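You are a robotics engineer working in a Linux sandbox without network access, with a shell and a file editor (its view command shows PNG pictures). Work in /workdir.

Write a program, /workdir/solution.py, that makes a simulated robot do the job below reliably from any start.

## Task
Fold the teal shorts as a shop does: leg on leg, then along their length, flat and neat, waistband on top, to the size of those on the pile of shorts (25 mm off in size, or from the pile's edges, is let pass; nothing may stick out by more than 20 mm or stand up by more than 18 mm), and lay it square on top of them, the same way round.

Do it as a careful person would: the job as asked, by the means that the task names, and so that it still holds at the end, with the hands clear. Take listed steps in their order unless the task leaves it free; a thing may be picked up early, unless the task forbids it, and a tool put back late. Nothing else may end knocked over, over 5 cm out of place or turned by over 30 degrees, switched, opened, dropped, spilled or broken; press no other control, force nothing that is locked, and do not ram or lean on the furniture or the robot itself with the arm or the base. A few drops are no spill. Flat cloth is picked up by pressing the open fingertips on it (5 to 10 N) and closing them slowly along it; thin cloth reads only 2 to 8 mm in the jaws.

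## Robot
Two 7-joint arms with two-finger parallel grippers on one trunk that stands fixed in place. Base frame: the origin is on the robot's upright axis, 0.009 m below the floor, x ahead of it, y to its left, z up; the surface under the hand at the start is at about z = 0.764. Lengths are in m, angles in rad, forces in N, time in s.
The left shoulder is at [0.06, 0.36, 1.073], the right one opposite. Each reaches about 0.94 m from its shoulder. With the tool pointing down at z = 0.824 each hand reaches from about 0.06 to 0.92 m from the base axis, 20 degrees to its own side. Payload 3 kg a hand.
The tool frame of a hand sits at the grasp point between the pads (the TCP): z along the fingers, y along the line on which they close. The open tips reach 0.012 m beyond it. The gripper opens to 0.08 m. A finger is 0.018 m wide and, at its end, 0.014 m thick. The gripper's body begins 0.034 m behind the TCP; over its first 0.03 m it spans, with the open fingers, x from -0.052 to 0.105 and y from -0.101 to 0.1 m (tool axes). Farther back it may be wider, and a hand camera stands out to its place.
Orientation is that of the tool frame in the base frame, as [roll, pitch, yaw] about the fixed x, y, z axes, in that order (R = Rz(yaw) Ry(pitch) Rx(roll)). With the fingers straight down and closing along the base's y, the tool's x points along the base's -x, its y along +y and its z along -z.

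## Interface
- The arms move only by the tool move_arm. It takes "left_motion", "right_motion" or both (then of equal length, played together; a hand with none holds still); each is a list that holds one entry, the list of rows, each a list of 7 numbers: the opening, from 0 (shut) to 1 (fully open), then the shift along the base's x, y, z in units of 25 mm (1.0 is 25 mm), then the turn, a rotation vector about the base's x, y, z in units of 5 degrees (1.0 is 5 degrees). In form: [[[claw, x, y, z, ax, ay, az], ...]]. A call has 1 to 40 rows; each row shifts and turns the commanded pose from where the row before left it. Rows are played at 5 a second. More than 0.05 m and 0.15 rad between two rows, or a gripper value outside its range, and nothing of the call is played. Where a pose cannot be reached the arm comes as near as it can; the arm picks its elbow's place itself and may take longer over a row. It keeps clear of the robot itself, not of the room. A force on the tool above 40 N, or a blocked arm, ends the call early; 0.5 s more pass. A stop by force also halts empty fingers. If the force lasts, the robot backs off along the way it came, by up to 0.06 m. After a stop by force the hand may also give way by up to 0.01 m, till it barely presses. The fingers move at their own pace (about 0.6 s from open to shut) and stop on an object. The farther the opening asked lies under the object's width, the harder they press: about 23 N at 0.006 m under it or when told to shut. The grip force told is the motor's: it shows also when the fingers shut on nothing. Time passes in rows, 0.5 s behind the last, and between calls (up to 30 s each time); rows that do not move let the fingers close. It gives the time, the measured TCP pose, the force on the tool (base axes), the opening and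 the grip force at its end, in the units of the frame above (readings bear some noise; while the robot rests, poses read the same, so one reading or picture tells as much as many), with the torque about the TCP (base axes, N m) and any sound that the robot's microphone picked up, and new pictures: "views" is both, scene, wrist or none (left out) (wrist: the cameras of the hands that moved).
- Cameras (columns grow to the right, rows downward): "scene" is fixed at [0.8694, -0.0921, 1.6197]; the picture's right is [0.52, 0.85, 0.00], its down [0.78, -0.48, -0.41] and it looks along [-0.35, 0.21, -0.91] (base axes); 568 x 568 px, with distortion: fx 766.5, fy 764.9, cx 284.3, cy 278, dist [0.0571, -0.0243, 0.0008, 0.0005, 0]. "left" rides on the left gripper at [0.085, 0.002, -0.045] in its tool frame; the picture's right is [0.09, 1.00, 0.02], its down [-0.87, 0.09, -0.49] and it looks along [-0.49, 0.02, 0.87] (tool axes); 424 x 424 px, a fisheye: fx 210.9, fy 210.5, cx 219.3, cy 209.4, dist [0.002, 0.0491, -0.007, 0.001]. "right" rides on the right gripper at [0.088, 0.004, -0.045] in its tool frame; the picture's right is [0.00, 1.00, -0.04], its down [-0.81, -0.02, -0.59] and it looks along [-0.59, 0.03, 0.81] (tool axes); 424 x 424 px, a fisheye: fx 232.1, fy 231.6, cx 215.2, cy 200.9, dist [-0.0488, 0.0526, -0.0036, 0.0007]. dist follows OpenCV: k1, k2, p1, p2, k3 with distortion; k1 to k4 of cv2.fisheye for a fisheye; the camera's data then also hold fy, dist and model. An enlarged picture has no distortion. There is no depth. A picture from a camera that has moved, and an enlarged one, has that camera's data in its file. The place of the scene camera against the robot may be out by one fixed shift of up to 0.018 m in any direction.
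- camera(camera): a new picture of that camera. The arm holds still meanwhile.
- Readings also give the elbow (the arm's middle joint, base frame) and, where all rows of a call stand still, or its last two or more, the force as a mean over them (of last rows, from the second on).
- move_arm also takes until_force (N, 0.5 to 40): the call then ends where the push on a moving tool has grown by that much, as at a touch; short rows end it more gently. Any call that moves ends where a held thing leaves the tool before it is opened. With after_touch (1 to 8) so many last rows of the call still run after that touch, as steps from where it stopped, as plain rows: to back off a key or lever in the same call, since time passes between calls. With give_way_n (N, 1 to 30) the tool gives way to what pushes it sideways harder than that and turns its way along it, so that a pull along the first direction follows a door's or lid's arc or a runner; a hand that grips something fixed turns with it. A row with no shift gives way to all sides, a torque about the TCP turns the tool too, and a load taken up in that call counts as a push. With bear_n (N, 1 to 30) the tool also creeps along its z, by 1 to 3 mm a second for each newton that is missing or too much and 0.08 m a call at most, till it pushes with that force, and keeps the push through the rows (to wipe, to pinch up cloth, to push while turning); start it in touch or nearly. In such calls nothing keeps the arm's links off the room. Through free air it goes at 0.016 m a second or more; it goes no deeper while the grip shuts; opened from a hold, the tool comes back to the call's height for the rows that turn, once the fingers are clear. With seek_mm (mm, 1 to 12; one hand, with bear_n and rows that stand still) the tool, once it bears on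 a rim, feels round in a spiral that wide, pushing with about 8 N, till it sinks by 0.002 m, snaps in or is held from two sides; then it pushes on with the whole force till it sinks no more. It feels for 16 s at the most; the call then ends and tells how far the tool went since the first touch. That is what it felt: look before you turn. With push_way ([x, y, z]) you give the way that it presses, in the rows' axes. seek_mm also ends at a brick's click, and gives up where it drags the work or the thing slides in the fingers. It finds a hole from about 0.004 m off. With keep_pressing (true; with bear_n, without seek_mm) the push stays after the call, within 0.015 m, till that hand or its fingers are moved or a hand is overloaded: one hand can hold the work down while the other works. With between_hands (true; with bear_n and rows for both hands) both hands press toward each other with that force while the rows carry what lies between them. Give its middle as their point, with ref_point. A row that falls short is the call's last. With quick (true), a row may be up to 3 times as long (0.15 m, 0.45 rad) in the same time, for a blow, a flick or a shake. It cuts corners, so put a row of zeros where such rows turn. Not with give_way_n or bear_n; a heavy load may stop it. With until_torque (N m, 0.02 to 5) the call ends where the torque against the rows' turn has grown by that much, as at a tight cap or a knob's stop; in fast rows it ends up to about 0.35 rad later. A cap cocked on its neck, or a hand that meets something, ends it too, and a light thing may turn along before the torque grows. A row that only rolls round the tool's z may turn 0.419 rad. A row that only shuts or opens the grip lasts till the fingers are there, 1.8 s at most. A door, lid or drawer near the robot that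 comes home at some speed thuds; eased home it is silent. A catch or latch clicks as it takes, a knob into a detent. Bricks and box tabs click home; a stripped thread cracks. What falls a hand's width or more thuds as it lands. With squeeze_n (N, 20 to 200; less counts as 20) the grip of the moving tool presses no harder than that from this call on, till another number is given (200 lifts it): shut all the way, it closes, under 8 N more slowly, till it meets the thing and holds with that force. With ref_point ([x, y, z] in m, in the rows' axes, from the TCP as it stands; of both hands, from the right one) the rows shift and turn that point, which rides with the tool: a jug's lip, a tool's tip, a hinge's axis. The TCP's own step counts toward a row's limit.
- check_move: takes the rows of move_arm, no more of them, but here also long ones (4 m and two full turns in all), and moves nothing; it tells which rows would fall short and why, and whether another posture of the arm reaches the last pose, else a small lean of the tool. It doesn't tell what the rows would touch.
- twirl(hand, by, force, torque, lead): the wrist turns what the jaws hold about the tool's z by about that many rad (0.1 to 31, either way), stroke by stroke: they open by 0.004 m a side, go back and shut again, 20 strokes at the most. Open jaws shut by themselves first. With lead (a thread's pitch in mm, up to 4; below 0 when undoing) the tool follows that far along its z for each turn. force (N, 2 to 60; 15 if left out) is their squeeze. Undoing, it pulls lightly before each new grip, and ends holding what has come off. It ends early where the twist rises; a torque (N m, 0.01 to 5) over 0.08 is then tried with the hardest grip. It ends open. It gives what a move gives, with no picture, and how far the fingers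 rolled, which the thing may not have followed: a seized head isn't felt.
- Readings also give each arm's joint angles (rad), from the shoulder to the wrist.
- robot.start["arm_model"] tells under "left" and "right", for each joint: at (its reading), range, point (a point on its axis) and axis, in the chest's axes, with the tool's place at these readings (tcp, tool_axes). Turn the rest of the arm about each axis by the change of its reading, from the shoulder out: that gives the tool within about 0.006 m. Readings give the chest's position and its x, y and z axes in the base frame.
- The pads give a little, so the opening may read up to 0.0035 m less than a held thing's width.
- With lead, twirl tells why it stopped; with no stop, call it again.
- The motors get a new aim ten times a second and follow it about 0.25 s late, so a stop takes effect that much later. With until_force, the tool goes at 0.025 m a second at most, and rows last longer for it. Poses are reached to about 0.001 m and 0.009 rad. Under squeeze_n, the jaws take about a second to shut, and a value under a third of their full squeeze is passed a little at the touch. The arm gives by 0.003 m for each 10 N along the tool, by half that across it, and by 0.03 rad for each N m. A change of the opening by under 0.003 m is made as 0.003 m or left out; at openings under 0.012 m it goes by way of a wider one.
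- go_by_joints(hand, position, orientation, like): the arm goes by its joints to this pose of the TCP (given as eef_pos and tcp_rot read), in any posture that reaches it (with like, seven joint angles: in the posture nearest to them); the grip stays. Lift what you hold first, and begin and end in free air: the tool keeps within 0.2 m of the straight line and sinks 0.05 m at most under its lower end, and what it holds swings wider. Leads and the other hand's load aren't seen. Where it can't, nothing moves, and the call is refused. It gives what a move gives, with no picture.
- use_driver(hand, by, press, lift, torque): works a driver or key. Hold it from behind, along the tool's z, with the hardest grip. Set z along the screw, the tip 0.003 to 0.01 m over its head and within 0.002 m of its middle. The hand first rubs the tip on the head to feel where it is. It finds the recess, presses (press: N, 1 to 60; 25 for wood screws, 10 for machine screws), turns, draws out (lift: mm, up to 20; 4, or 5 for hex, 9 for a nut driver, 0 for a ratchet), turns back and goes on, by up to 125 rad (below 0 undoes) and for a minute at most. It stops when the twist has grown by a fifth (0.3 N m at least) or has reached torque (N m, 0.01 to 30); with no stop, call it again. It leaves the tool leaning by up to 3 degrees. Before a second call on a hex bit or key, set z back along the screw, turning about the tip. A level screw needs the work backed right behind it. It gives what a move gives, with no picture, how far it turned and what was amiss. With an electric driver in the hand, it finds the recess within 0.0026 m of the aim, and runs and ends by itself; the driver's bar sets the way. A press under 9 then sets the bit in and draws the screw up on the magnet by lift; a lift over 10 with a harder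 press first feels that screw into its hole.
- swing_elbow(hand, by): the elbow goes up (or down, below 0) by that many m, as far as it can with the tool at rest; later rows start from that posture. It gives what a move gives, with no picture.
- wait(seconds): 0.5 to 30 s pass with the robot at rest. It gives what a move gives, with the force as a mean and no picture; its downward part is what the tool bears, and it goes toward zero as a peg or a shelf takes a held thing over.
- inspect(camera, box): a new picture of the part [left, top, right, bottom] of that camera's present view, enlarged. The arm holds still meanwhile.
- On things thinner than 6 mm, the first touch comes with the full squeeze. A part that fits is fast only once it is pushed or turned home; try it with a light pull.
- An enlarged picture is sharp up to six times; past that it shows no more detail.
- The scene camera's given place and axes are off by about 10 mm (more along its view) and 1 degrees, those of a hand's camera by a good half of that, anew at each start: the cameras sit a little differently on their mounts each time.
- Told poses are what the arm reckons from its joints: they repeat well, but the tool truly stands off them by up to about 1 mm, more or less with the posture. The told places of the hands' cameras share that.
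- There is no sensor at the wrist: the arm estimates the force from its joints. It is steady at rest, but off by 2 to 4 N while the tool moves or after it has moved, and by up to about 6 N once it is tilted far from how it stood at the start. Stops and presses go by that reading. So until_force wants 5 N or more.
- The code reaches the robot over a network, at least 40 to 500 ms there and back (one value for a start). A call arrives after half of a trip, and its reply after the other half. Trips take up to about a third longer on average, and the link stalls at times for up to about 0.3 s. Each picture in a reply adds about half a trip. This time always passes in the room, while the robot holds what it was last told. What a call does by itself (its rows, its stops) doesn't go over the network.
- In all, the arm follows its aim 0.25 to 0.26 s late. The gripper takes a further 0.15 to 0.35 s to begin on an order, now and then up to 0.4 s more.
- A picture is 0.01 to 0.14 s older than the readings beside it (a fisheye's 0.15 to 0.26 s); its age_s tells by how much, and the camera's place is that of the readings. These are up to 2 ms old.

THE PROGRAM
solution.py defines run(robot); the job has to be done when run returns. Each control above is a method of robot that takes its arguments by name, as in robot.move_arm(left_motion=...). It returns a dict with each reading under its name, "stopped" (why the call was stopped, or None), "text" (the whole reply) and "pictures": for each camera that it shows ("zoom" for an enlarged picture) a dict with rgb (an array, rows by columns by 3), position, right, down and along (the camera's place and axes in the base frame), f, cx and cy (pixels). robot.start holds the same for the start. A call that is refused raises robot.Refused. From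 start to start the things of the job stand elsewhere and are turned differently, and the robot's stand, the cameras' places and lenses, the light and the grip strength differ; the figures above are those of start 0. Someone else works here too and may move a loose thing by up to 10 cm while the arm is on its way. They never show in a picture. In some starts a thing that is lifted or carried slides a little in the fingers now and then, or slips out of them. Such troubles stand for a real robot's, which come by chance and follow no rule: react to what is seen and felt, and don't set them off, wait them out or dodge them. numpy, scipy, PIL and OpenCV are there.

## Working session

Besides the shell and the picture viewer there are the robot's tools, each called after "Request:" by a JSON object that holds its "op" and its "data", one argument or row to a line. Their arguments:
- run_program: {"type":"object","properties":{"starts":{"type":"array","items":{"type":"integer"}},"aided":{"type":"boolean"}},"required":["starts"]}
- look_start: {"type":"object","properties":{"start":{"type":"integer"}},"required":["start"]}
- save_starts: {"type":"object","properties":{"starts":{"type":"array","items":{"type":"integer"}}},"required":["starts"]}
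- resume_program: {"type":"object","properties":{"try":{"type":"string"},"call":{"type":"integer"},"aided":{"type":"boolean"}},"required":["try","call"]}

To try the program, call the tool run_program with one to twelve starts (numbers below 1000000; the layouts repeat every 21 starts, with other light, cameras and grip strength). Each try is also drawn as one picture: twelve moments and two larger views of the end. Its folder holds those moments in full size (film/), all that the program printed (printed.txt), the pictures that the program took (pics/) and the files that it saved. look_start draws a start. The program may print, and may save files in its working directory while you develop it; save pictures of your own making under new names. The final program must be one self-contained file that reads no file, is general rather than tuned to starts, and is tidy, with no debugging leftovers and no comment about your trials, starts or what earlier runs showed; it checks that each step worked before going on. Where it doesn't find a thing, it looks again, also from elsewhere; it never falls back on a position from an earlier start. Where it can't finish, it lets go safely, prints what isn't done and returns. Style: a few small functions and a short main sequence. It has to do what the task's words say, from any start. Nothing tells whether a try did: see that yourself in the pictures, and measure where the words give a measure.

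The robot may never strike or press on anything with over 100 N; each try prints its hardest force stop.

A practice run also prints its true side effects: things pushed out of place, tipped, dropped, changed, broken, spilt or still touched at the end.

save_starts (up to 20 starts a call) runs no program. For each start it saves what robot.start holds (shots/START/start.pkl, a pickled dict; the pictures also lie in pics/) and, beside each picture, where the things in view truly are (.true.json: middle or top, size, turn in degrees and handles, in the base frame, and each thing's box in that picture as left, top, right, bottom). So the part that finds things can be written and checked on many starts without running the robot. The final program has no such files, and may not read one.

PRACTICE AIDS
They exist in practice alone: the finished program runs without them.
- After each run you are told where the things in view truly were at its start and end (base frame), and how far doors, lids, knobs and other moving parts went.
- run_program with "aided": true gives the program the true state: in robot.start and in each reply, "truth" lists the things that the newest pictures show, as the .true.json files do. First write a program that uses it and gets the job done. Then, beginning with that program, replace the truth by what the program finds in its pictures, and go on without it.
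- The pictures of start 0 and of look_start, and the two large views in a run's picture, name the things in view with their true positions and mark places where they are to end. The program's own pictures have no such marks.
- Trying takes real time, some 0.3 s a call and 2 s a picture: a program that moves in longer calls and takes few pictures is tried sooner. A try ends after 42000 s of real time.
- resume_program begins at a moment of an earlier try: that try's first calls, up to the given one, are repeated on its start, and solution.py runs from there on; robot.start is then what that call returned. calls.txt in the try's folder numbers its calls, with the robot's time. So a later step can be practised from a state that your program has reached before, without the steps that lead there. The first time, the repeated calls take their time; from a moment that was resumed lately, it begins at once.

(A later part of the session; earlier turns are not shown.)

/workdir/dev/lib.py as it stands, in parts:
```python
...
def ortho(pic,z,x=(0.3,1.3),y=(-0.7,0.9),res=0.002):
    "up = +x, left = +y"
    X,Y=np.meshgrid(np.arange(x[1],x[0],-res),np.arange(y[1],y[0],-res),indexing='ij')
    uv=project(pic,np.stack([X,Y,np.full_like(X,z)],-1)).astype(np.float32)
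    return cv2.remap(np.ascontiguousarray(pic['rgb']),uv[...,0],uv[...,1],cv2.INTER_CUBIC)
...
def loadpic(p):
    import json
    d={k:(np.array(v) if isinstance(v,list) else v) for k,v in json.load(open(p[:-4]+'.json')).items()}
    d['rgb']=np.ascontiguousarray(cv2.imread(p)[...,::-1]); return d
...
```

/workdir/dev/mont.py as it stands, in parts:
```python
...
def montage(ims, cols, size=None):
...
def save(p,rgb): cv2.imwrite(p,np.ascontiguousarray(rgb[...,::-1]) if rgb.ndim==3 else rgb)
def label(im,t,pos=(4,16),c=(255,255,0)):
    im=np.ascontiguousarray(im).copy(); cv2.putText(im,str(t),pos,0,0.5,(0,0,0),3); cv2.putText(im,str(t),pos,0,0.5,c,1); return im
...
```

```bash
cd /workdir && ls && ls dev runs | head -100 && cat dev/lib.py && cat solution.py
```

```text
dev
pics
runs
shots
solution.py
start0
view
dev:
__pycache__
ik.py
lib.py
mont.py
show.py
sides.py
top.py
ts.sh

runs:
004_start0
005_start0
006_start1
006_start22
006_start43
007_start1
008_start1
009_start1
010_start1
011_start1
012_start1
013_start1
014_start1
015_start1
016_start1
017_start1
018_start1
019_start1
020_start1
021_start1
022_start1
023_start1
024_start1
025_start1
026_start1
027_start1
028_start1
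029_start1
030_start1
031_start1
032_start0
032_start11
032_start12
032_start14
032_start15
032_start18
032_start2
032_start26
032_start3
032_start31
032_start5
032_start6
import numpy as np, cv2, time, pickle
from scipy.spatial.transform import Rotation as Rot
HANDS=('left','right')
DOWN=Rot.from_matrix([[-1,0,0],[0,1,0],[0,0,-1]])
def project(pic,P):
    d=np.asarray(P,float)-pic['position']
    x,y,z=d@pic['right'],d@pic['down'],d@pic['along']
    k=pic.get('dist'); fy=pic.get('fy',pic['f'])
    if pic.get('model')=='fisheye':
        r=np.hypot(x,y)+1e-9; t=np.arctan2(r,z)
        s=t*(1+k[0]*t**2+k[1]*t**4+k[2]*t**6+k[3]*t**8)/r
        u,v=x*s,y*s; ok=t<1.3
    else:
        ok=z>1e-3; z=np.where(ok,z,1); u,v=x/z,y/z
        if k is not None:
            q=u*u+v*v; ok=ok&(q<1); s=1+k[0]*q+k[1]*q*q+k[4]*q**3
            u,v=u*s+2*k[2]*u*v+k[3]*(q+2*u*u), v*s+k[2]*(q+2*v*v)+2*k[3]*u*v
    return np.stack([np.where(ok,u*pic['f']+pic['cx'],-1e4),np.where(ok,v*fy+pic['cy'],-1e4)],-1)
def rays(pic,uv):
    uv=np.asarray(uv,float).reshape(-1,1,2)
    K=np.array([[pic['f'],0,pic['cx']],[0,pic.get('fy',pic['f']),pic['cy']],[0,0,1]])
    if pic.get('model')=='fisheye': n=cv2.fisheye.undistortPoints(uv,K,np.asarray(pic['dist'],float))
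    else: n=cv2.undistortPoints(uv,K,np.asarray(pic.get('dist',np.zeros(5)),float))
    n=n.reshape(-1,2)
    d=n[:,:1]*pic['right']+n[:,1:]*pic['down']+pic['along']
    return d/np.linalg.norm(d,axis=1,keepdims=True)
def on_plane(pic,uv,z):
    d=rays(pic,uv); return pic['position']+d*((z-pic['position'][2])/d[:,2:])
def ortho(pic,z,x=(0.3,1.3),y=(-0.7,0.9),res=0.002):
    "up = +x, left = +y"
    X,Y=np.meshgrid(np.arange(x[1],x[0],-res),np.arange(y[1],y[0],-res),indexing='ij')
    uv=project(pic,np.stack([X,Y,np.full_like(X,z)],-1)).astype(np.float32)
    return cv2.remap(np.ascontiguousarray(pic['rgb']),uv[...,0],uv[...,1],cv2.INTER_CUBIC)
def grid(im,x,y,res,step=0.1):
    im=np.ascontiguousarray(im)
    for a in np.arange(np.ceil(x[0]/step)*step,x[1],step):
        for b in np.arange(np.ceil(y[0]/step)*step,y[1],step):
            cv2.drawMarker(im,(int((y[1]-b)/res),int((x[1]-a)/res)),(255,255,255),0,5)
        cv2.putText(im,f'{a:.2f}',(2,int((x[1]-a)/res)),0,0.4,(255,255,0))
    for b in np.arange(np.ceil(y[0]/step)*step,y[1],step): cv2.putText(im,f'{b:.2f}',(int((y[1]-b)/res)-10,12),0,0.4,(255,255,0))
    return im
def loadpic(p):
    import json
    d={k:(np.array(v) if isinstance(v,list) else v) for k,v in json.load(open(p[:-4]+'.json')).items()}
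    d['rgb']=np.ascontiguousarray(cv2.imread(p)[...,::-1]); return d
def unit(v): v=np.asarray(v,float); return v/(np.linalg.norm(v)+1e-12)
def tool(point,jaw):
    z=unit(point); y=unit(np.asarray(jaw,float)-z*(z@jaw)); return Rot.from_matrix(np.stack([np.cross(y,z),y,z],1))
def yawed(deg,pitch=0):
    "pitch>0: fingers lean forward"
    return Rot.from_euler('z',deg,degrees=True)*Rot.from_euler('y',-pitch,degrees=True)*DOWN
class Bot:
    strict=True
    def __init__(s,robot):
        s.robot=robot; s.r=robot.start; s.t0=time.time()
        if 'left_eef_pos' not in s.r: s.r=robot.wait(seconds=0.5)
        s.claw={h:(0.0 if s.r[h+'_gripper_force']>5 else min(1,s.r[h+'_width']/0.08)) for h in HANDS}
    def pos(s,h): return np.array(s.r[h+'_eef_pos'])
    def rot(s,h): return Rot.from_euler('xyz',s.r[h+'_tcp_rot'])
    def log(s,t=''):
        r=s.r; print(f"[{time.time()-s.t0:.0f}|{r['t']}] {t}",' '.join(f"{h[0]}:{np.round(r[h+'_eef_pos'],3).tolist()} Fz{r[h+'_contact_force'][2]} E{np.round(r[h+'_elbow'],2).tolist()} w{r[h+'_width']}" for h in HANDS),(r['stopped'] or '')[:110],[l for l in r['text'].split('\n') if not l.startswith(('left_','right_','t:','chest','stopped','left joints','right joints'))] or '',flush=True)
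    def rows(s,ways,step,turn):
        hands=[h for h in HANDS if any(h in w for w in ways)]
        cur={h:(s.pos(h),s.rot(h),s.claw[h]) for h in hands}; rows={h:[] for h in hands}
        for w in ways:
            d={}
            for h in hands:
                g=tuple(w.get(h,()))+(None,)*3
                g=tuple(c if a is None else a for a,c in zip(g,cur[h]))
                d[h]=(np.asarray(g[0],float)-cur[h][0],(g[1]*cur[h][1].inv()).as_rotvec(),cur[h][2],g[2]); cur[h]=(np.asarray(g[0],float),g[1],g[2])
            n=w.get('n') or max(1,*[int(np.ceil(max(np.linalg.norm(a)/w.get('step',step),np.linalg.norm(b)/turn))) for a,b,_,_ in d.values()])
            for h,(a,b,c0,c1) in d.items():
                rows[h]+=[[float(c0+(c1-c0)*(i+1)/n),*map(float,a/n/0.025),*map(float,np.degrees(b)/n/5)] for i in range(n)]
        return rows
    def go(s,*ways,step=0.04,turn=0.14,tag='',**kw):
        rows=s.rows(ways,step,turn); n=len(next(iter(rows.values())))
        for i in range(0,n,40):
            s.r=s.robot.move_arm(**{h+'_motion':[[[min(1,max(0,q[0]))]+q[1:] for q in v[i:i+40]]] for h,v in rows.items()},**kw)
            for h,v in rows.items(): s.claw[h]=v[i:i+40][-1][0]
            s.log(tag)
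            if 'out of reach' in s.r['text'] and s.strict: raise Exception('short')
            if s.r['stopped']: break
        return s.r
    def check(s,*ways):
        rows=s.rows(ways,0.1,0.4)
        print(s.robot.check_move(**{h+'_motion':[v] for h,v in rows.items()})['text'])
    def joints(s,h,p,R,like=None):
        kw={} if like is None else {'like':list(map(float,like))}
        s.r=s.robot.go_by_joints(hand=h,position=list(map(float,p)),orientation=list(map(float,R.as_euler('xyz'))),**kw); s.log('joints')
    def cam(s,c):
        r=s.robot.camera(camera=c); s.truth={t['name'].split()[-2]:t for t in r.get('truth',[])}
        if 'teal' in s.truth: print('   truth',{k:v for k,v in s.truth['teal'].items() if k not in('name','box','corners')})
        return r['pictures'][c]
    def zoom(s,c,pic,P,r):
        d=np.asarray(P)+r*np.array([[1,0,0],[-1,0,0],[0,1,0],[0,-1,0],[0,0,1],[0,0,-1]]); uv=project(pic,d)
        n=pic['rgb'].shape[0]
        box=np.clip(np.r_[uv.min(0),uv.max(0)],0,n).round().astype(int).tolist()
        return s.robot.inspect(camera=c,box=box)['pictures']['zoom']
def which(robot):
    import os
    return int(os.getcwd().split('start')[-1].split('_')[0])
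def upright(pic,target,span=0.8,n=400,w=None):
    w=w or n
    d=np.asarray(target)-pic['position']; a=unit(d); r=unit(np.cross(a,[0,0,1])); dn=np.cross(a,r)
    U,V=np.meshgrid((np.arange(w)-w/2)*span/n,(np.arange(n)-n/2)*span/n)
    uv=project(pic,target+U[...,None]*r+V[...,None]*dn).astype(np.float32)
    return cv2.remap(np.ascontiguousarray(pic['rgb']),uv[...,0],uv[...,1],cv2.INTER_CUBIC)
def lean(yaw,az=0,t=0):
    "fingers lean by t degrees toward azimuth az"
    return Rot.from_rotvec(np.radians(t)*np.array([np.sin(np.radians(az)),-np.cos(np.radians(az)),0]))*yawed(yaw)
def ypr(yaw,pitch=0,roll=0):
    "roll>0: fingers lean to the left"
    return Rot.from_euler('ZYX',[yaw,-pitch,roll],degrees=True)*DOWN
def az(a): return np.array([np.cos(np.radians(a)),np.sin(np.radians(a)),0])
Z=np.array([0,0,1.])
def side(b,h,P,r,name):
    p=b.cam(h); z=b.zoom(h,p,P,r); cv2.imwrite(name+'.png',upright(z,np.array(P),r,300,600)[...,::-1])
import sys; sys.path.insert(0,'/workdir/dev')
from lib import *
def run(robot):
    b=Bot(robot)
    b.go({'left':([0.62,0.2,1.12],DOWN,0.6),'right':([0.62,-0.22,1.12],DOWN)},views='wrist')
    b.cam('right'); T=b.truth['beige']; c=np.array(T['centre']); print('PILE',T)
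    b.go({'right':(c+[0,0,0.3],ypr(90,0))},views='wrist')
    b.go({'right':(c+[-0.03,0,0.3],ypr(179,-10))},views='wrist')
    b.go({'right':([0.5,-0.5,1.1],ypr(90,0))})
    b.go({'left':(c+[-0.05,0.18,0.3],ypr(-80,0))},views='wrist')
    b.go({'left':([0.6,0.55,0.95],DOWN)},{'left':([0.6,0.55,0.81],)})
    b.go({'left':([0.6,0.55,0.72],)},step=0.004,until_force=5)
    print(b.r['left_eef_pos'],b.r['left_contact_force'])
    b.go({'left':(),'n':8},bear_n=6)
    print('TOUCH',b.r['left_eef_pos'],b.r['left_contact_force'],b.r.get('left_mean force'),T['top_z'])
    b.go({'left':(None,None,0),'n':1})
```

```bash
cd /workdir && cat dev/show.py dev/top.py dev/ts.sh dev/sides.py dev/mont.py dev/ik.py; nproc; free -g
```

```text
import sys,glob,os; sys.path.insert(0,'/workdir/dev')
from mont import *
run=sys.argv[1]
run=sorted(glob.glob('/workdir/runs/*'),key=os.path.getmtime)[-1] if run=='last' else glob.glob(f'/workdir/runs/{int(run):03d}_*')[0]
cols=int(sys.argv[2]) if len(sys.argv)>2 else 4; size=int(sys.argv[3]) if len(sys.argv)>3 else 400
fs=[f for f in sorted(glob.glob(run+'/pics/*.png')) if '000_' not in f]
if len(sys.argv)>4: fs=eval('fs['+sys.argv[4]+']')
save('/workdir/view/a.jpg',montage([label(cv2.imread(f)[...,::-1],os.path.basename(f)[:-4]) for f in fs],cols,size)); print(run,len(fs))
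import sys,glob,os; sys.path.insert(0,'/workdir/dev')
from mont import *; from lib import *
run=sys.argv[1]
run=sorted(glob.glob('/workdir/runs/*'),key=os.path.getmtime)[-1] if run=='last' else glob.glob(f'/workdir/runs/{int(run):03d}_*')[0]
z=float(sys.argv[2]); x=eval(sys.argv[3]); y=eval(sys.argv[4]); res=float(sys.argv[5])
ims=[]
for c in sys.argv[6:]:
    f=sorted(glob.glob(run+f'/pics/*{c}.png'))[-1]
    ims.append(grid(ortho(loadpic(f),z,x,y,res),x,y,res,0.05))
save('/workdir/view/b.jpg',montage(ims,len(ims)))
python dev/top.py last "$@"; python -c "
import cv2,glob,numpy as np
a=cv2.imread('view/b.jpg'); r=sorted(glob.glob('runs/*'))[-1]; s=np.vstack([cv2.imread(f) for f in sorted(glob.glob(r+'/s?.png'))]); H=max(len(a),len(s)); P=lambda s:np.pad(s,((0,H-len(s)),(0,0),(0,0))); cv2.imwrite('view/b.jpg',np.hstack([P(a),P(s)]))"
import sys,glob,os; sys.path.insert(0,'/workdir/dev')
from mont import *
run=sorted(glob.glob('/workdir/runs/*'))[-1]
fs=sorted(glob.glob(run+'/s*.png'))
save('/workdir/view/b.jpg',montage([cv2.imread(f)[...,::-1] for f in fs],min(2,len(fs))))
import pickle, numpy as np, cv2, sys
def montage(ims, cols, size=None):
    if size: ims=[cv2.resize(i,(size,int(size*i.shape[0]/i.shape[1])),interpolation=cv2.INTER_AREA) for i in ims]
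    h=max(i.shape[0] for i in ims); w=max(i.shape[1] for i in ims)
    rows=(len(ims)+cols-1)//cols
    M=np.zeros((rows*h,cols*w,3),np.uint8)
    for k,i in enumerate(ims):
        if i.ndim==2: i=np.dstack([i]*3)
        M[k//cols*h:k//cols*h+i.shape[0],k%cols*w:k%cols*w+i.shape[1]]=i
    return M
def save(p,rgb): cv2.imwrite(p,np.ascontiguousarray(rgb[...,::-1]) if rgb.ndim==3 else rgb)
def label(im,t,pos=(4,16),c=(255,255,0)):
    im=np.ascontiguousarray(im).copy(); cv2.putText(im,str(t),pos,0,0.5,(0,0,0),3); cv2.putText(im,str(t),pos,0,0.5,c,1); return im
def start(s): return pickle.load(open(f'/workdir/shots/{s}/start.pkl','rb'))
if __name__=='__main__':
    for cam in ['scene','left','right']:
        save(f'view/m_{cam}.jpg',montage([label(start(s)['pictures'][cam]['rgb'],s) for s in range(24)],6,320))
import sys; sys.path.insert(0,'/workdir/dev')
from lib import *
from scipy.optimize import least_squares
AM=pickle.load(open('/workdir/shots/0/start.pkl','rb'))['arm_model']; CH=np.array([0,0,1.073])
def rodr(a,t):
    K=np.array([[0,-a[2],a[1]],[a[2],0,-a[0]],[-a[1],a[0],0]]); return np.eye(3)+np.sin(t)*K+(1-np.cos(t))*K@K
def fk(h,q):
    m=AM[h]; R=np.eye(3); t=np.zeros(3); pts=[]; axs=[]
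    for i in range(7):
        p=np.array(m['point'][i]); a=unit(m['axis'][i]); pts.append(R@p+t+CH); axs.append(R@a)
        Q=rodr(a,q[i]-m['at'][i]); t=t+R@(p-Q@p); R=R@Q
    return R@np.array(m['tcp'])+t+CH, R@np.array(m['tool_axes']).T, np.array(pts), np.array(axs)
def ik(h,p,R,q0=None,it=80):
    m=AM[h]; lo,hi=np.array(m['range']).T; q=np.array(m['at'] if q0 is None else q0,float); R=R.as_matrix()
    for _ in range(it):
        P,M,pts,axs=fk(h,q); e=np.r_[p-P,0.3*Rot.from_matrix(R@M.T).as_rotvec()]
        if np.linalg.norm(e)<3e-4: break
        J=np.r_[np.cross(axs,P-pts).T,0.3*axs.T]
        for _ in range(2):
            d=J.T@np.linalg.solve(J@J.T+3e-4*np.eye(6),e); blk=((q<=lo)&(d<0))|((q>=hi)&(d>0)); J[:,blk]=0
        q=np.clip(q+d*min(1,0.3/(abs(d).max()+1e-9)),lo,hi)
    return q,np.linalg.norm(e)
if __name__=='__main__':
    for z in [0.765,0.81,0.9,1.0,1.1,1.2,1.3,1.4,1.5,1.6]:
        out=[]
        for pitch in [0,10,20,30,45,60,90]:
            q=None; r=0.4
            while 1:
                q,e=ik('left',np.array([0.06+r,0.36,z]),yawed(0,pitch),q)
                if e>1e-3 and (r>0.7 or q[3]<0.8): break
                r+=0.01
            out.append(round(r-0.01,2))
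        print(z,out)
2
               total        used        free      shared  buff/cache   available
Mem:               3           0           3           0           0           3
Swap:              0           0           0
```

```bash
cd /workdir && ls runs/029_start1 runs/029_start1/* | head -60; cat runs/029_start1/calls.txt | cut -c1-150 | tail -55; ls runs/008_start1 runs/008_start1/pics runs/006_start1/pics
```

```text
runs/029_start1/calls.txt
runs/029_start1/film.png
runs/029_start1/printed.txt
runs/029_start1/s0.png
runs/029_start1/solution.py

runs/029_start1:
calls.txt
film
film.png
pics
printed.txt
s0.png
solution.py

runs/029_start1/film:
00_72s.png
01_79s.png
02_79s.png
03_86s.png
04_91s.png
05_96s.png
06_96s.png
07_100s.png
08_105s.png
09_112s.png
10_112s.png
11_112s.png

runs/029_start1/pics:
068_left.json
068_left.png
068_right.json
068_right.png
068_scene.json
068_scene.png
069_left.json
069_left.png
069_right.json
069_right.png
069_scene.json
069_scene.png
070_left.json
070_left.png
071_left.json
071_left.png
071_right.json
071_right.png
071_scene.json
071_scene.png
073_left.json
073_left.png
073_right.json
073_right.png
073_scene.json
073_scene.png
074_left.json
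074_left.png
075_zoom.json
075_zoom.png
1 0.1 s camera
2 3.7 s move_arm
3 5.8 s move_arm
4 8.4 s move_arm
5 12.4 s move_arm
6 12.5 s camera
7 14.9 s move_arm
8 15.1 s camera
9 17.9 s move_arm
10 18.0 s camera
11 18.3 s camera
12 21.9 s move_arm
13 24.1 s wait
14 24.3 s camera
15 24.6 s camera
16 24.8 s camera
17 25.1 s camera
18 25.3 s camera
19 25.6 s camera
20 27.3 s move_arm
21 30.8 s move_arm
22 31.1 s camera
23 33.6 s move_arm
24 37.7 s move_arm
25 38.0 s camera
26 44.8 s move_arm
27 44.9 s camera
28 46.7 s move_arm
29 50.0 s move_arm
30 50.4 s camera
31 50.7 s camera
32 55.1 s go_by_joints
33 58.6 s move_arm
34 65.5 s move_arm
35 68.8 s move_arm
36 69.2 s camera
37 71.7 s move_arm
38 72.2 s camera
39 75.9 s move_arm
40 79.5 s move_arm
41 82.6 s move_arm
42 85.7 s move_arm
43 91.2 s move_arm
44 91.6 s camera
45 95.9 s move_arm
46 99.6 s move_arm
47 100.0 s camera
48 105.0 s move_arm
49 107.8 s move_arm
50 111.5 s move_arm
51 112.0 s camera
52 112.2 s inspect
runs/006_start1/pics:
000_left.json
000_left.png
000_right.json
000_right.png
000_scene.json
000_scene.png
001_left.json
001_left.png
003_left.json
003_left.png
005_left.json
005_left.png
008_right.json
008_right.png
010_right.json
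010_right.png
013_right.json
013_right.png
014_left.json
014_left.png

runs/008_start1:
calls.txt
film
film.png
pics
printed.txt
solution.py

runs/008_start1/pics:
016_left.json
016_left.png
020_right.json
020_right.png
021_right.json
021_right.png
022_right.json
022_right.png
023_right.json
023_right.png
024_right.json
024_right.png
025_right.json
025_right.png
026_right.json
026_right.png
027_right.json
027_right.png
029_right.json
029_right.png
030_left.json
030_left.png
030_right.json
030_right.png
030_scene.json
030_scene.png
031_left.json
031_left.png
031_scene.json
031_scene.png
032_right.json
032_right.png
```

View /workdir/start0/pics/000_scene.png

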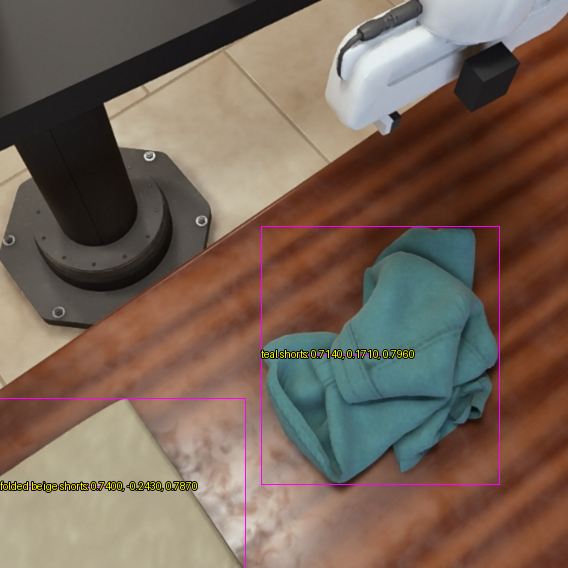

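```bash
cd /workdir && for r in 006_start1 008_start1 013_start1 018_start1 020_start1 026_start1 028_start1 029_start1 031_start1; do echo "## $r"; tail -n +3 runs/$r/solution.py; done
```

```text
## 006_start1
def run(robot):
    b=Bot(robot); s=which(robot); print(time.ctime())
    b.cam('left'); T=b.truth['teal']; zt=T['top_z']-0.095
    c=np.array(T['own_corners'])
    if s==1:
        p=c[2]+[0.012,0.006,0]; op=0.45
    elif s==22:
        p=c[3]+[0.008,-0.006,0]; op=0.4
    else:
        p=np.array(T['centre'])+[0.02,0,0.03]; op=0.6
    b.go({'left':([p[0],p[1],zt+0.13],DOWN,op),'right':([0.5,-0.2,1.2],yawed(70,60))},{'left':(p+[0,0,0.035],)})
    b.go({'left':([p[0],p[1],zt],)},step=0.005,until_force=5,views='wrist')
    b.go({'left':(None,None,0),'n':4},views='wrist')
    b.go({'left':(b.pos('left')+[0,0,0.2],)},{'left':([0.55,0.25,1.42],yawed(0,10))},step=0.048)
    b.cam('right')
    b.go({'left':([0.55,0.25,1.45],yawed(0,15)*Rot.from_euler('z',-60,degrees=True))})
    b.cam('right')
    b.go({'left':([0.55,0.25,1.45],yawed(0,15)*Rot.from_euler('z',-120,degrees=True))})
    b.cam('right');b.cam('left'); print(time.ctime())
## 008_start1
def run(robot):
    b=Bot(robot); b.claw['left']=0
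    b.go({'left':([0.55,0.25,1.44],yawed(0,15)*Rot.from_euler('z',-45,degrees=True)),'right':([0.54,0.08,1.09],yawed(80,70))})
    b.r=robot.wait(seconds=1.5)
    C=[]
    for i in range(6):
        b.cam('right'); C.append(b.truth['teal']['own_corners'][3])
    c=np.mean(C,0)
    b.go({'right':(c+[0,0.018,0.01],)},step=0.02,views='wrist')
    b.go({'right':(None,None,0),'n':1},views='wrist')
    b.cam('right')
    b.go({'left':([0.55,0.33,1.33],yawed(0,15)*Rot.from_euler('z',-90,degrees=True)),'right':([0.55,0.03,1.33],yawed(30,15)*Rot.from_euler('z',-60,degrees=True))},views='both')
    b.go({'left':([0.55,0.42,1.33],)},step=0.005,until_force=5,views='both')
    b.cam('right')
## 013_start1
def run(robot):
    b=Bot(robot); b.claw={'left':0,'right':0}; zt=0.746
    def both(x,z,pitch,**k):
        return {'left':([x,0.365,z],yawed(0,pitch)*Rot.from_euler('z',-90,degrees=True)),'right':([x,0.015,z],yawed(20,pitch)*Rot.from_euler('z',-70,degrees=True)),**k}
    b.go(both(0.36,1.31,0),both(0.36,0.84,0),both(0.6,0.81,0),both(0.76,0.79,15))
    b.cam('left')
    b.go({'left':(None,None,0.5),'right':(None,None,0.5),'n':1},both(0.78,zt+0.12,15))
    b.go({'left':([0.6,0.25,1.1],yawed(0,-10)),'right':([0.45,-0.1,1.0],yawed(0,0))},views='both')
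    b.cam('left')
    n=np.array(b.truth['teal']['neck']); w=np.array([n[0]-0.02,n[1],zt]); c=np.array([n[0]-0.262,n[1]-0.008,zt])
    b.go({'left':(w+[0,0,.1],yawed(180),0.6),'right':(c+[0,0,.1],DOWN,0.6)},{'left':(w+[0,0,.035],),'right':(c+[0,0,.035],)})
    b.go({'left':(),'right':(),'n':8},bear_n=7)
    b.go({'left':(None,None,0),'right':(None,None,0),'n':8},bear_n=7,views='both')
    b.go({'left':(w+[0,0,.15],),'right':(c+[0,0,.15],)},views='both')
    b.go({'left':(w+[0,0,.36],),'right':(c+[0,0,.36],)},views='both')
    b.cam('left')
## 018_start1
def run(robot):
    b=Bot(robot); zt=0.746
    b.cam('left')
    n=np.array(b.truth['teal']['neck']); w=np.array([n[0]-0.018,n[1],zt]); c=np.array([n[0]-0.272,n[1]-0.008,zt])
    b.joints('left',w+[0,0,.15],yawed(-179),like=[-0.3,1.2,1.2,1.3,-1.1,1.4,-2.4]); print(b.r['left_joint angles'],b.r['left_elbow'])
    b.go({'left':(w+[0,0,.1],None,0.5),'right':(c+[0,0,.1],DOWN,0.5)},{'left':(w+[0,0,.03],),'right':(c+[0,0,.03],)},{'left':(w+[0,0,.0145],),'right':(c+[0,0,.0145],),'n':3})
    b.go({'left':(None,None,0),'right':(None,None,0),'n':2},views='wrist')
    b.go({'left':(w+[0,0,.15],),'right':(c+[0,0,.15],)},{'left':(w+[0,-0.05,.33],),'right':(c+[0,-0.05,.33],)},
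         {'left':(w+[0,-0.15,.33],),'right':(c+[0,-0.15,.33],)},{'left':(w+[0,0.15,.035],),'right':(c+[0,0.15,.035],lean(0,90,15))},views='both')
    print(b.r['left_joint angles'],b.r['left_elbow'])
    b.cam('left')
    b.go({'right':(None,None,0.5),'n':1},{'right':(c+[0,0.14,.1],)},{'right':([0.6,0.0,1.05],yawed(60))},views='both')
## 020_start1
def run(robot):
    b=Bot(robot); b.claw={'left':0,'right':0}; zt=0.746
    w=b.pos('left'); c=b.pos('right')
    b.go({'left':(w+[0,0,.15],),'right':(c+[0,0,.15],)},{'left':([0.72,0.12,zt+0.24],yawed(-168)),'right':([0.472,0.065,zt+0.24],yawed(12))},views='both')
    b.cam('left')
    b.go({'left':([0.715,0.14,zt+0.17],),'right':([0.467,0.085,zt+0.2],)},{'left':([0.68,0.31,zt+0.035],),'right':([0.432,0.255,zt+0.06],)},views='both')
    b.cam('left')
    b.go({'right':(None,None,0.5),'n':1},{'right':([0.42,0.22,zt+0.12],)},{'right':([0.55,0.0,zt+0.25],yawed(90))},views='both')
    b.cam('right')
    c=np.array(b.truth['teal']['own_corners'])[2:].mean(0)
    c=np.array([c[0]-0.022,c[1]+0.022,zt])
    b.go({'right':(c+[0,0,.1],lean(100,0,5),0.5)},{'right':(c+[0,0,.04],)},{'right':(c+[0,0,.016],),'n':3},views='wrist')
    b.go({'right':(None,None,0),'n':2},views='wrist')
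    d=np.linalg.norm((c-b.pos('left'))[:2])
    def both(x,z,t,**k): return {'left':([x,0.23,z],lean(-100,0,t)),'right':([x,0.23-d,z],lean(90,30,t)),**k}
    b.go(both(0.6,1.0,5),both(0.45,1.28,10),views='both')
    b.cam('right')
    b.go(both(0.36,1.28,0),both(0.36,0.84,0),both(0.6,0.81,0),both(0.78,zt+0.035,18),views='both')
    b.go({'left':(None,None,0.4),'right':(None,None,0.4),'n':1},both(0.78,zt+0.12,20))
    b.go({'left':([0.6,0.25,1.1],yawed(0,-10)),'right':([0.45,-0.15,1.0],yawed(60,0))},views='both')
    b.cam('left')
## 026_start1
def run(robot):
    b=Bot(robot); b.claw={'left':0,'right':0.5}; zt=0.746
    c=np.array([0.700,0.180,zt]); R=lean(80,80,17)
    b.go({'left':(None,yawed(-100)),'right':(c+[-0.01,-0.02,.06],R,0.8)},{'right':(c+[0,0,.04],)},{'right':(c+[0,0,.016],),'n':3},views='wrist')
    b.go({'right':(None,None,0),'n':1},views='wrist')
    d=np.linalg.norm((c-b.pos('left'))[:2])+0.015
    def both(x,y,z,t,**k): return {'left':([x,y,z],lean(-90,-20,t)),'right':([x,y-d,z],lean(80,45,t+6)),**k}
    b.go(both(0.64,0.28,0.85,5),both(0.4,0.17,1.0,0),views='wrist')
    b.cam('left')
    b.go(both(0.36,0.17,0.84,0),both(0.56,0.17,0.81,0),both(0.83,0.17,zt+0.035,22),views='both')
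    b.go({'left':(None,None,0.4),'right':(None,None,0.4),'n':1},both(0.82,0.17,zt+0.12,25))
    b.go({'left':([0.66,0.1,zt+0.35],ypr(0,-20)),'right':([0.6,-0.24,zt+0.15],ypr(90,55))},views='both')
    side(b,'right',[0.6,-0.05,zt+0.01],0.2,'s0')
## 028_start1
def run(robot):
    b=Bot(robot); zt=0.746; b.claw={'left':0,'right':0}
    N=np.array([0.554,-0.192,0.777]); u=az(14); v=az(-76)
    def pair(s,h,t,a=-36,tr=0): return {'left':(N+s*u+h*Z+v*0.015,lean(-70,a,t)),'right':(N+s*u+h*Z+v*0.16,lean(104,20,tr))}
    b.go({'left':([0.42,0.12,1.28],lean(-80,-36,15)),'right':([0.43,-0.025,1.28],lean(90,30,10))},pair(0.26,0.49,62,tr=50),views='both')
    b.cam('left')
    b.go(pair(0.26,0.44,62,tr=50),pair(0.15,0.33,42,tr=25),pair(0,0.22,20),pair(-0.235,0.05,10),step=0.03,views='both')
    b.cam('left')
    b.go(pair(-0.12,0.15,10),pair(0.02,0.2,15),pair(0.14,0.16,32,-45,15),pair(0.21,0.09,45,-50,25),pair(0.225,0.055,48,-52,25),step=0.03,views='both')
    b.go({'left':(None,None,0.4),'right':(None,None,0.4),'n':1},pair(0.23,0.14,50,-45,28))
    b.go({'left':([0.68,0.05,zt+0.14],ypr(-90,55)),'right':([0.72,-0.3,zt+0.3],ypr(0,-25))},views='both')
    side(b,'left',N+0.13*u,0.2,'s0')
## 029_start1
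def run(robot):
    b=Bot(robot); zt=0.746; b.claw={'left':0,'right':0}
    N=np.array([0.554,-0.192,0.777]); u=az(14); v=az(-76)
    def pair(s,h,t,a=-76,tr=0): return {'left':(N+s*u+h*Z+v*0.015,lean(-70,a,t)),'right':(N+s*u+h*Z+v*0.16,lean(104,104-tr,25))}
    b.go(pair(0,0.22,25),pair(-0.235,0.06,25),step=0.03,views='both')
    b.cam('left')
    b.go(pair(-0.12,0.15,25),pair(0.02,0.2,25),pair(0.14,0.16,32,-55,15),pair(0.21,0.09,45,-50,25),pair(0.225,0.055,48,-52,25),step=0.03,views='both')
    b.go({'left':(None,None,0.4),'right':(None,None,0.4),'n':1},pair(0.23,0.14,50,-45,28))
    b.go({'left':([0.68,0.05,zt+0.14],ypr(-90,55)),'right':([0.72,-0.3,zt+0.3],ypr(0,-25))},views='both')
    side(b,'left',N+0.13*u,0.2,'s0')
## 031_start1
def run(robot):
    b=Bot(robot); zt=0.746
    N=np.array([0.554,-0.192,0.777]); u=az(14); v=az(-76)
    def P(s,t,h): return N+s*u+t*v+h*Z
    def look(k):
        b.go({'right':(P(-0.12,0.14,0.2),ypr(14,20))},{'right':(P(-0.17,0.14,0.08),ypr(14,55))})
        side(b,'right',P(0.05,0.14,0.02),0.2,f's{k}')
        side(b,'left',P(0.13,0.0,0.02),0.2,f's{k+1}')
        b.go({'right':(P(-0.1,0.14,0.16),ypr(14,20))})
    look(0)
    W=[]
    for s,t in [(0.26,0.17),(0.2,0.19),(0.14,0.22),(0.08,0.24),(0.02,0.25),(0.015,0.17),(0.08,0.16),(0.15,0.14)]:
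        W+=[{'right':(P(s,t,0.075),ypr(104),0.15)},{'right':(P(s,t,0.035),)},{'right':(P(s,t,0.018),)},{'right':(),'n':1}]
        b.go(*W); W=[{'right':(P(s,t,0.075),)}]
    b.go(*W,{'right':(P(0.13,0.3,0.2),)})
    look(2)
```

```bash
cd /workdir && cat shots/1/pics/*left*.true.json | head -c 2500; python -c "
import sys; sys.path.insert(0,'dev')
from mont import *
import glob
fs=sorted(glob.glob('runs/006_start1/pics/*.png'))[3:]+sorted(glob.glob('runs/008_start1/pics/*.png'))
save('view/a.jpg',montage([label(cv2.imread(f)[...,::-1],f.split('/')[-1][:-4]) for f in fs],6,260))"
```

```text
{"time_s": 0.0, "things": [{"name": "teal shorts", "centre": [0.695, 0.125, 0.778], "corners": [[0.587, 0.235, 0.756], [0.617, -0.008, 0.763], [0.776, -0.021, 0.789], [0.744, 0.223, 0.761]], "top_z": 0.841, "own_corners": [[0.644, 0.16, 0.747], [0.673, 0.052, 0.747], [0.651, 0.033, 0.772], [0.601, 0.159, 0.751]], "lies_open": 0.19, "neck": [0.694, 0.039, 0.791], "box": [94, 113, 250, 221]}, {"name": "folded beige shorts", "centre": [0.712, -0.297, 0.769], "corners": [[0.554, -0.192, 0.775], [0.617, -0.456, 0.769], [0.81, -0.435, 0.777], [0.811, -0.127, 0.775]], "top_z": 0.778, "box": [-33, 105, 89, 228]}, {"name": "folded blue shorts", "centre": [0.708, -0.304, 0.754], "corners": [[0.557, -0.193, 0.76], [0.608, -0.457, 0.746], [0.799, -0.446, 0.761], [0.815, -0.139, 0.76]], "top_z": 0.761, "box": [-32, 105, 88, 212]}]}
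```

View /workdir/view/a.jpg

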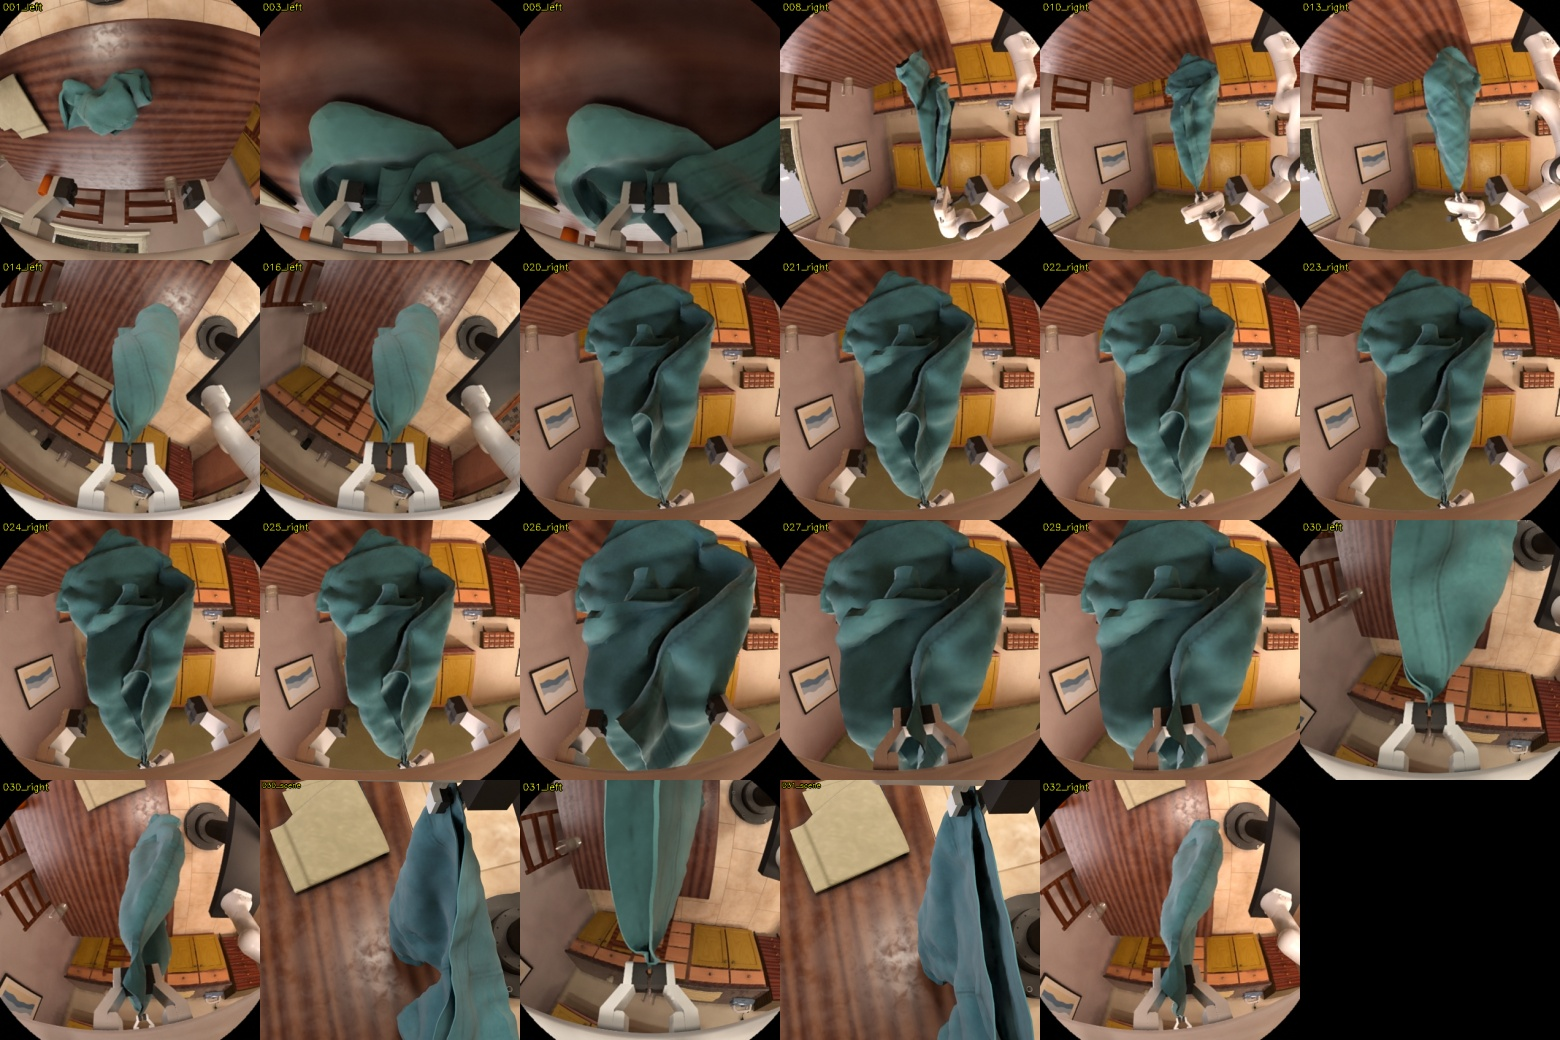

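```bash
cd /workdir && ls runs/032_start0/pics; grep PILE runs/032_start0/printed.txt; cat > dev/t1.py <<'E'
import sys,glob; sys.path.insert(0,'dev')
from mont import *; from lib import *
ims=[]
for r in sorted(glob.glob('runs/032_*')):
    T=eval([l for l in open(r+'/printed.txt') if l.startswith('PILE')][0][5:])
    f=sorted(glob.glob(r+'/pics/*right.png'))[1]
    ims.append(label(ortho(loadpic(f),T['top_z'],(0.33,1.08),(-0.6,0.35),0.0025),r[9:]))
save('view/a.jpg',montage(ims,4))
E
python dev/t1.py
```

```text
000_left.json
000_left.png
000_right.json
000_right.png
000_scene.json
000_scene.png
001_left.json
001_left.png
001_right.json
001_right.png
002_right.json
002_right.png
003_right.json
003_right.png
004_right.json
004_right.png
007_left.json
007_left.png
PILE {'name': 'folded beige shorts', 'centre': [0.74, -0.243, 0.787], 'corners': [[0.62, -0.385, 0.787], [0.813, -0.396, 0.794], [0.867, -0.093, 0.793], [0.602, -0.114, 0.793]], 'top_z': 0.795}
```

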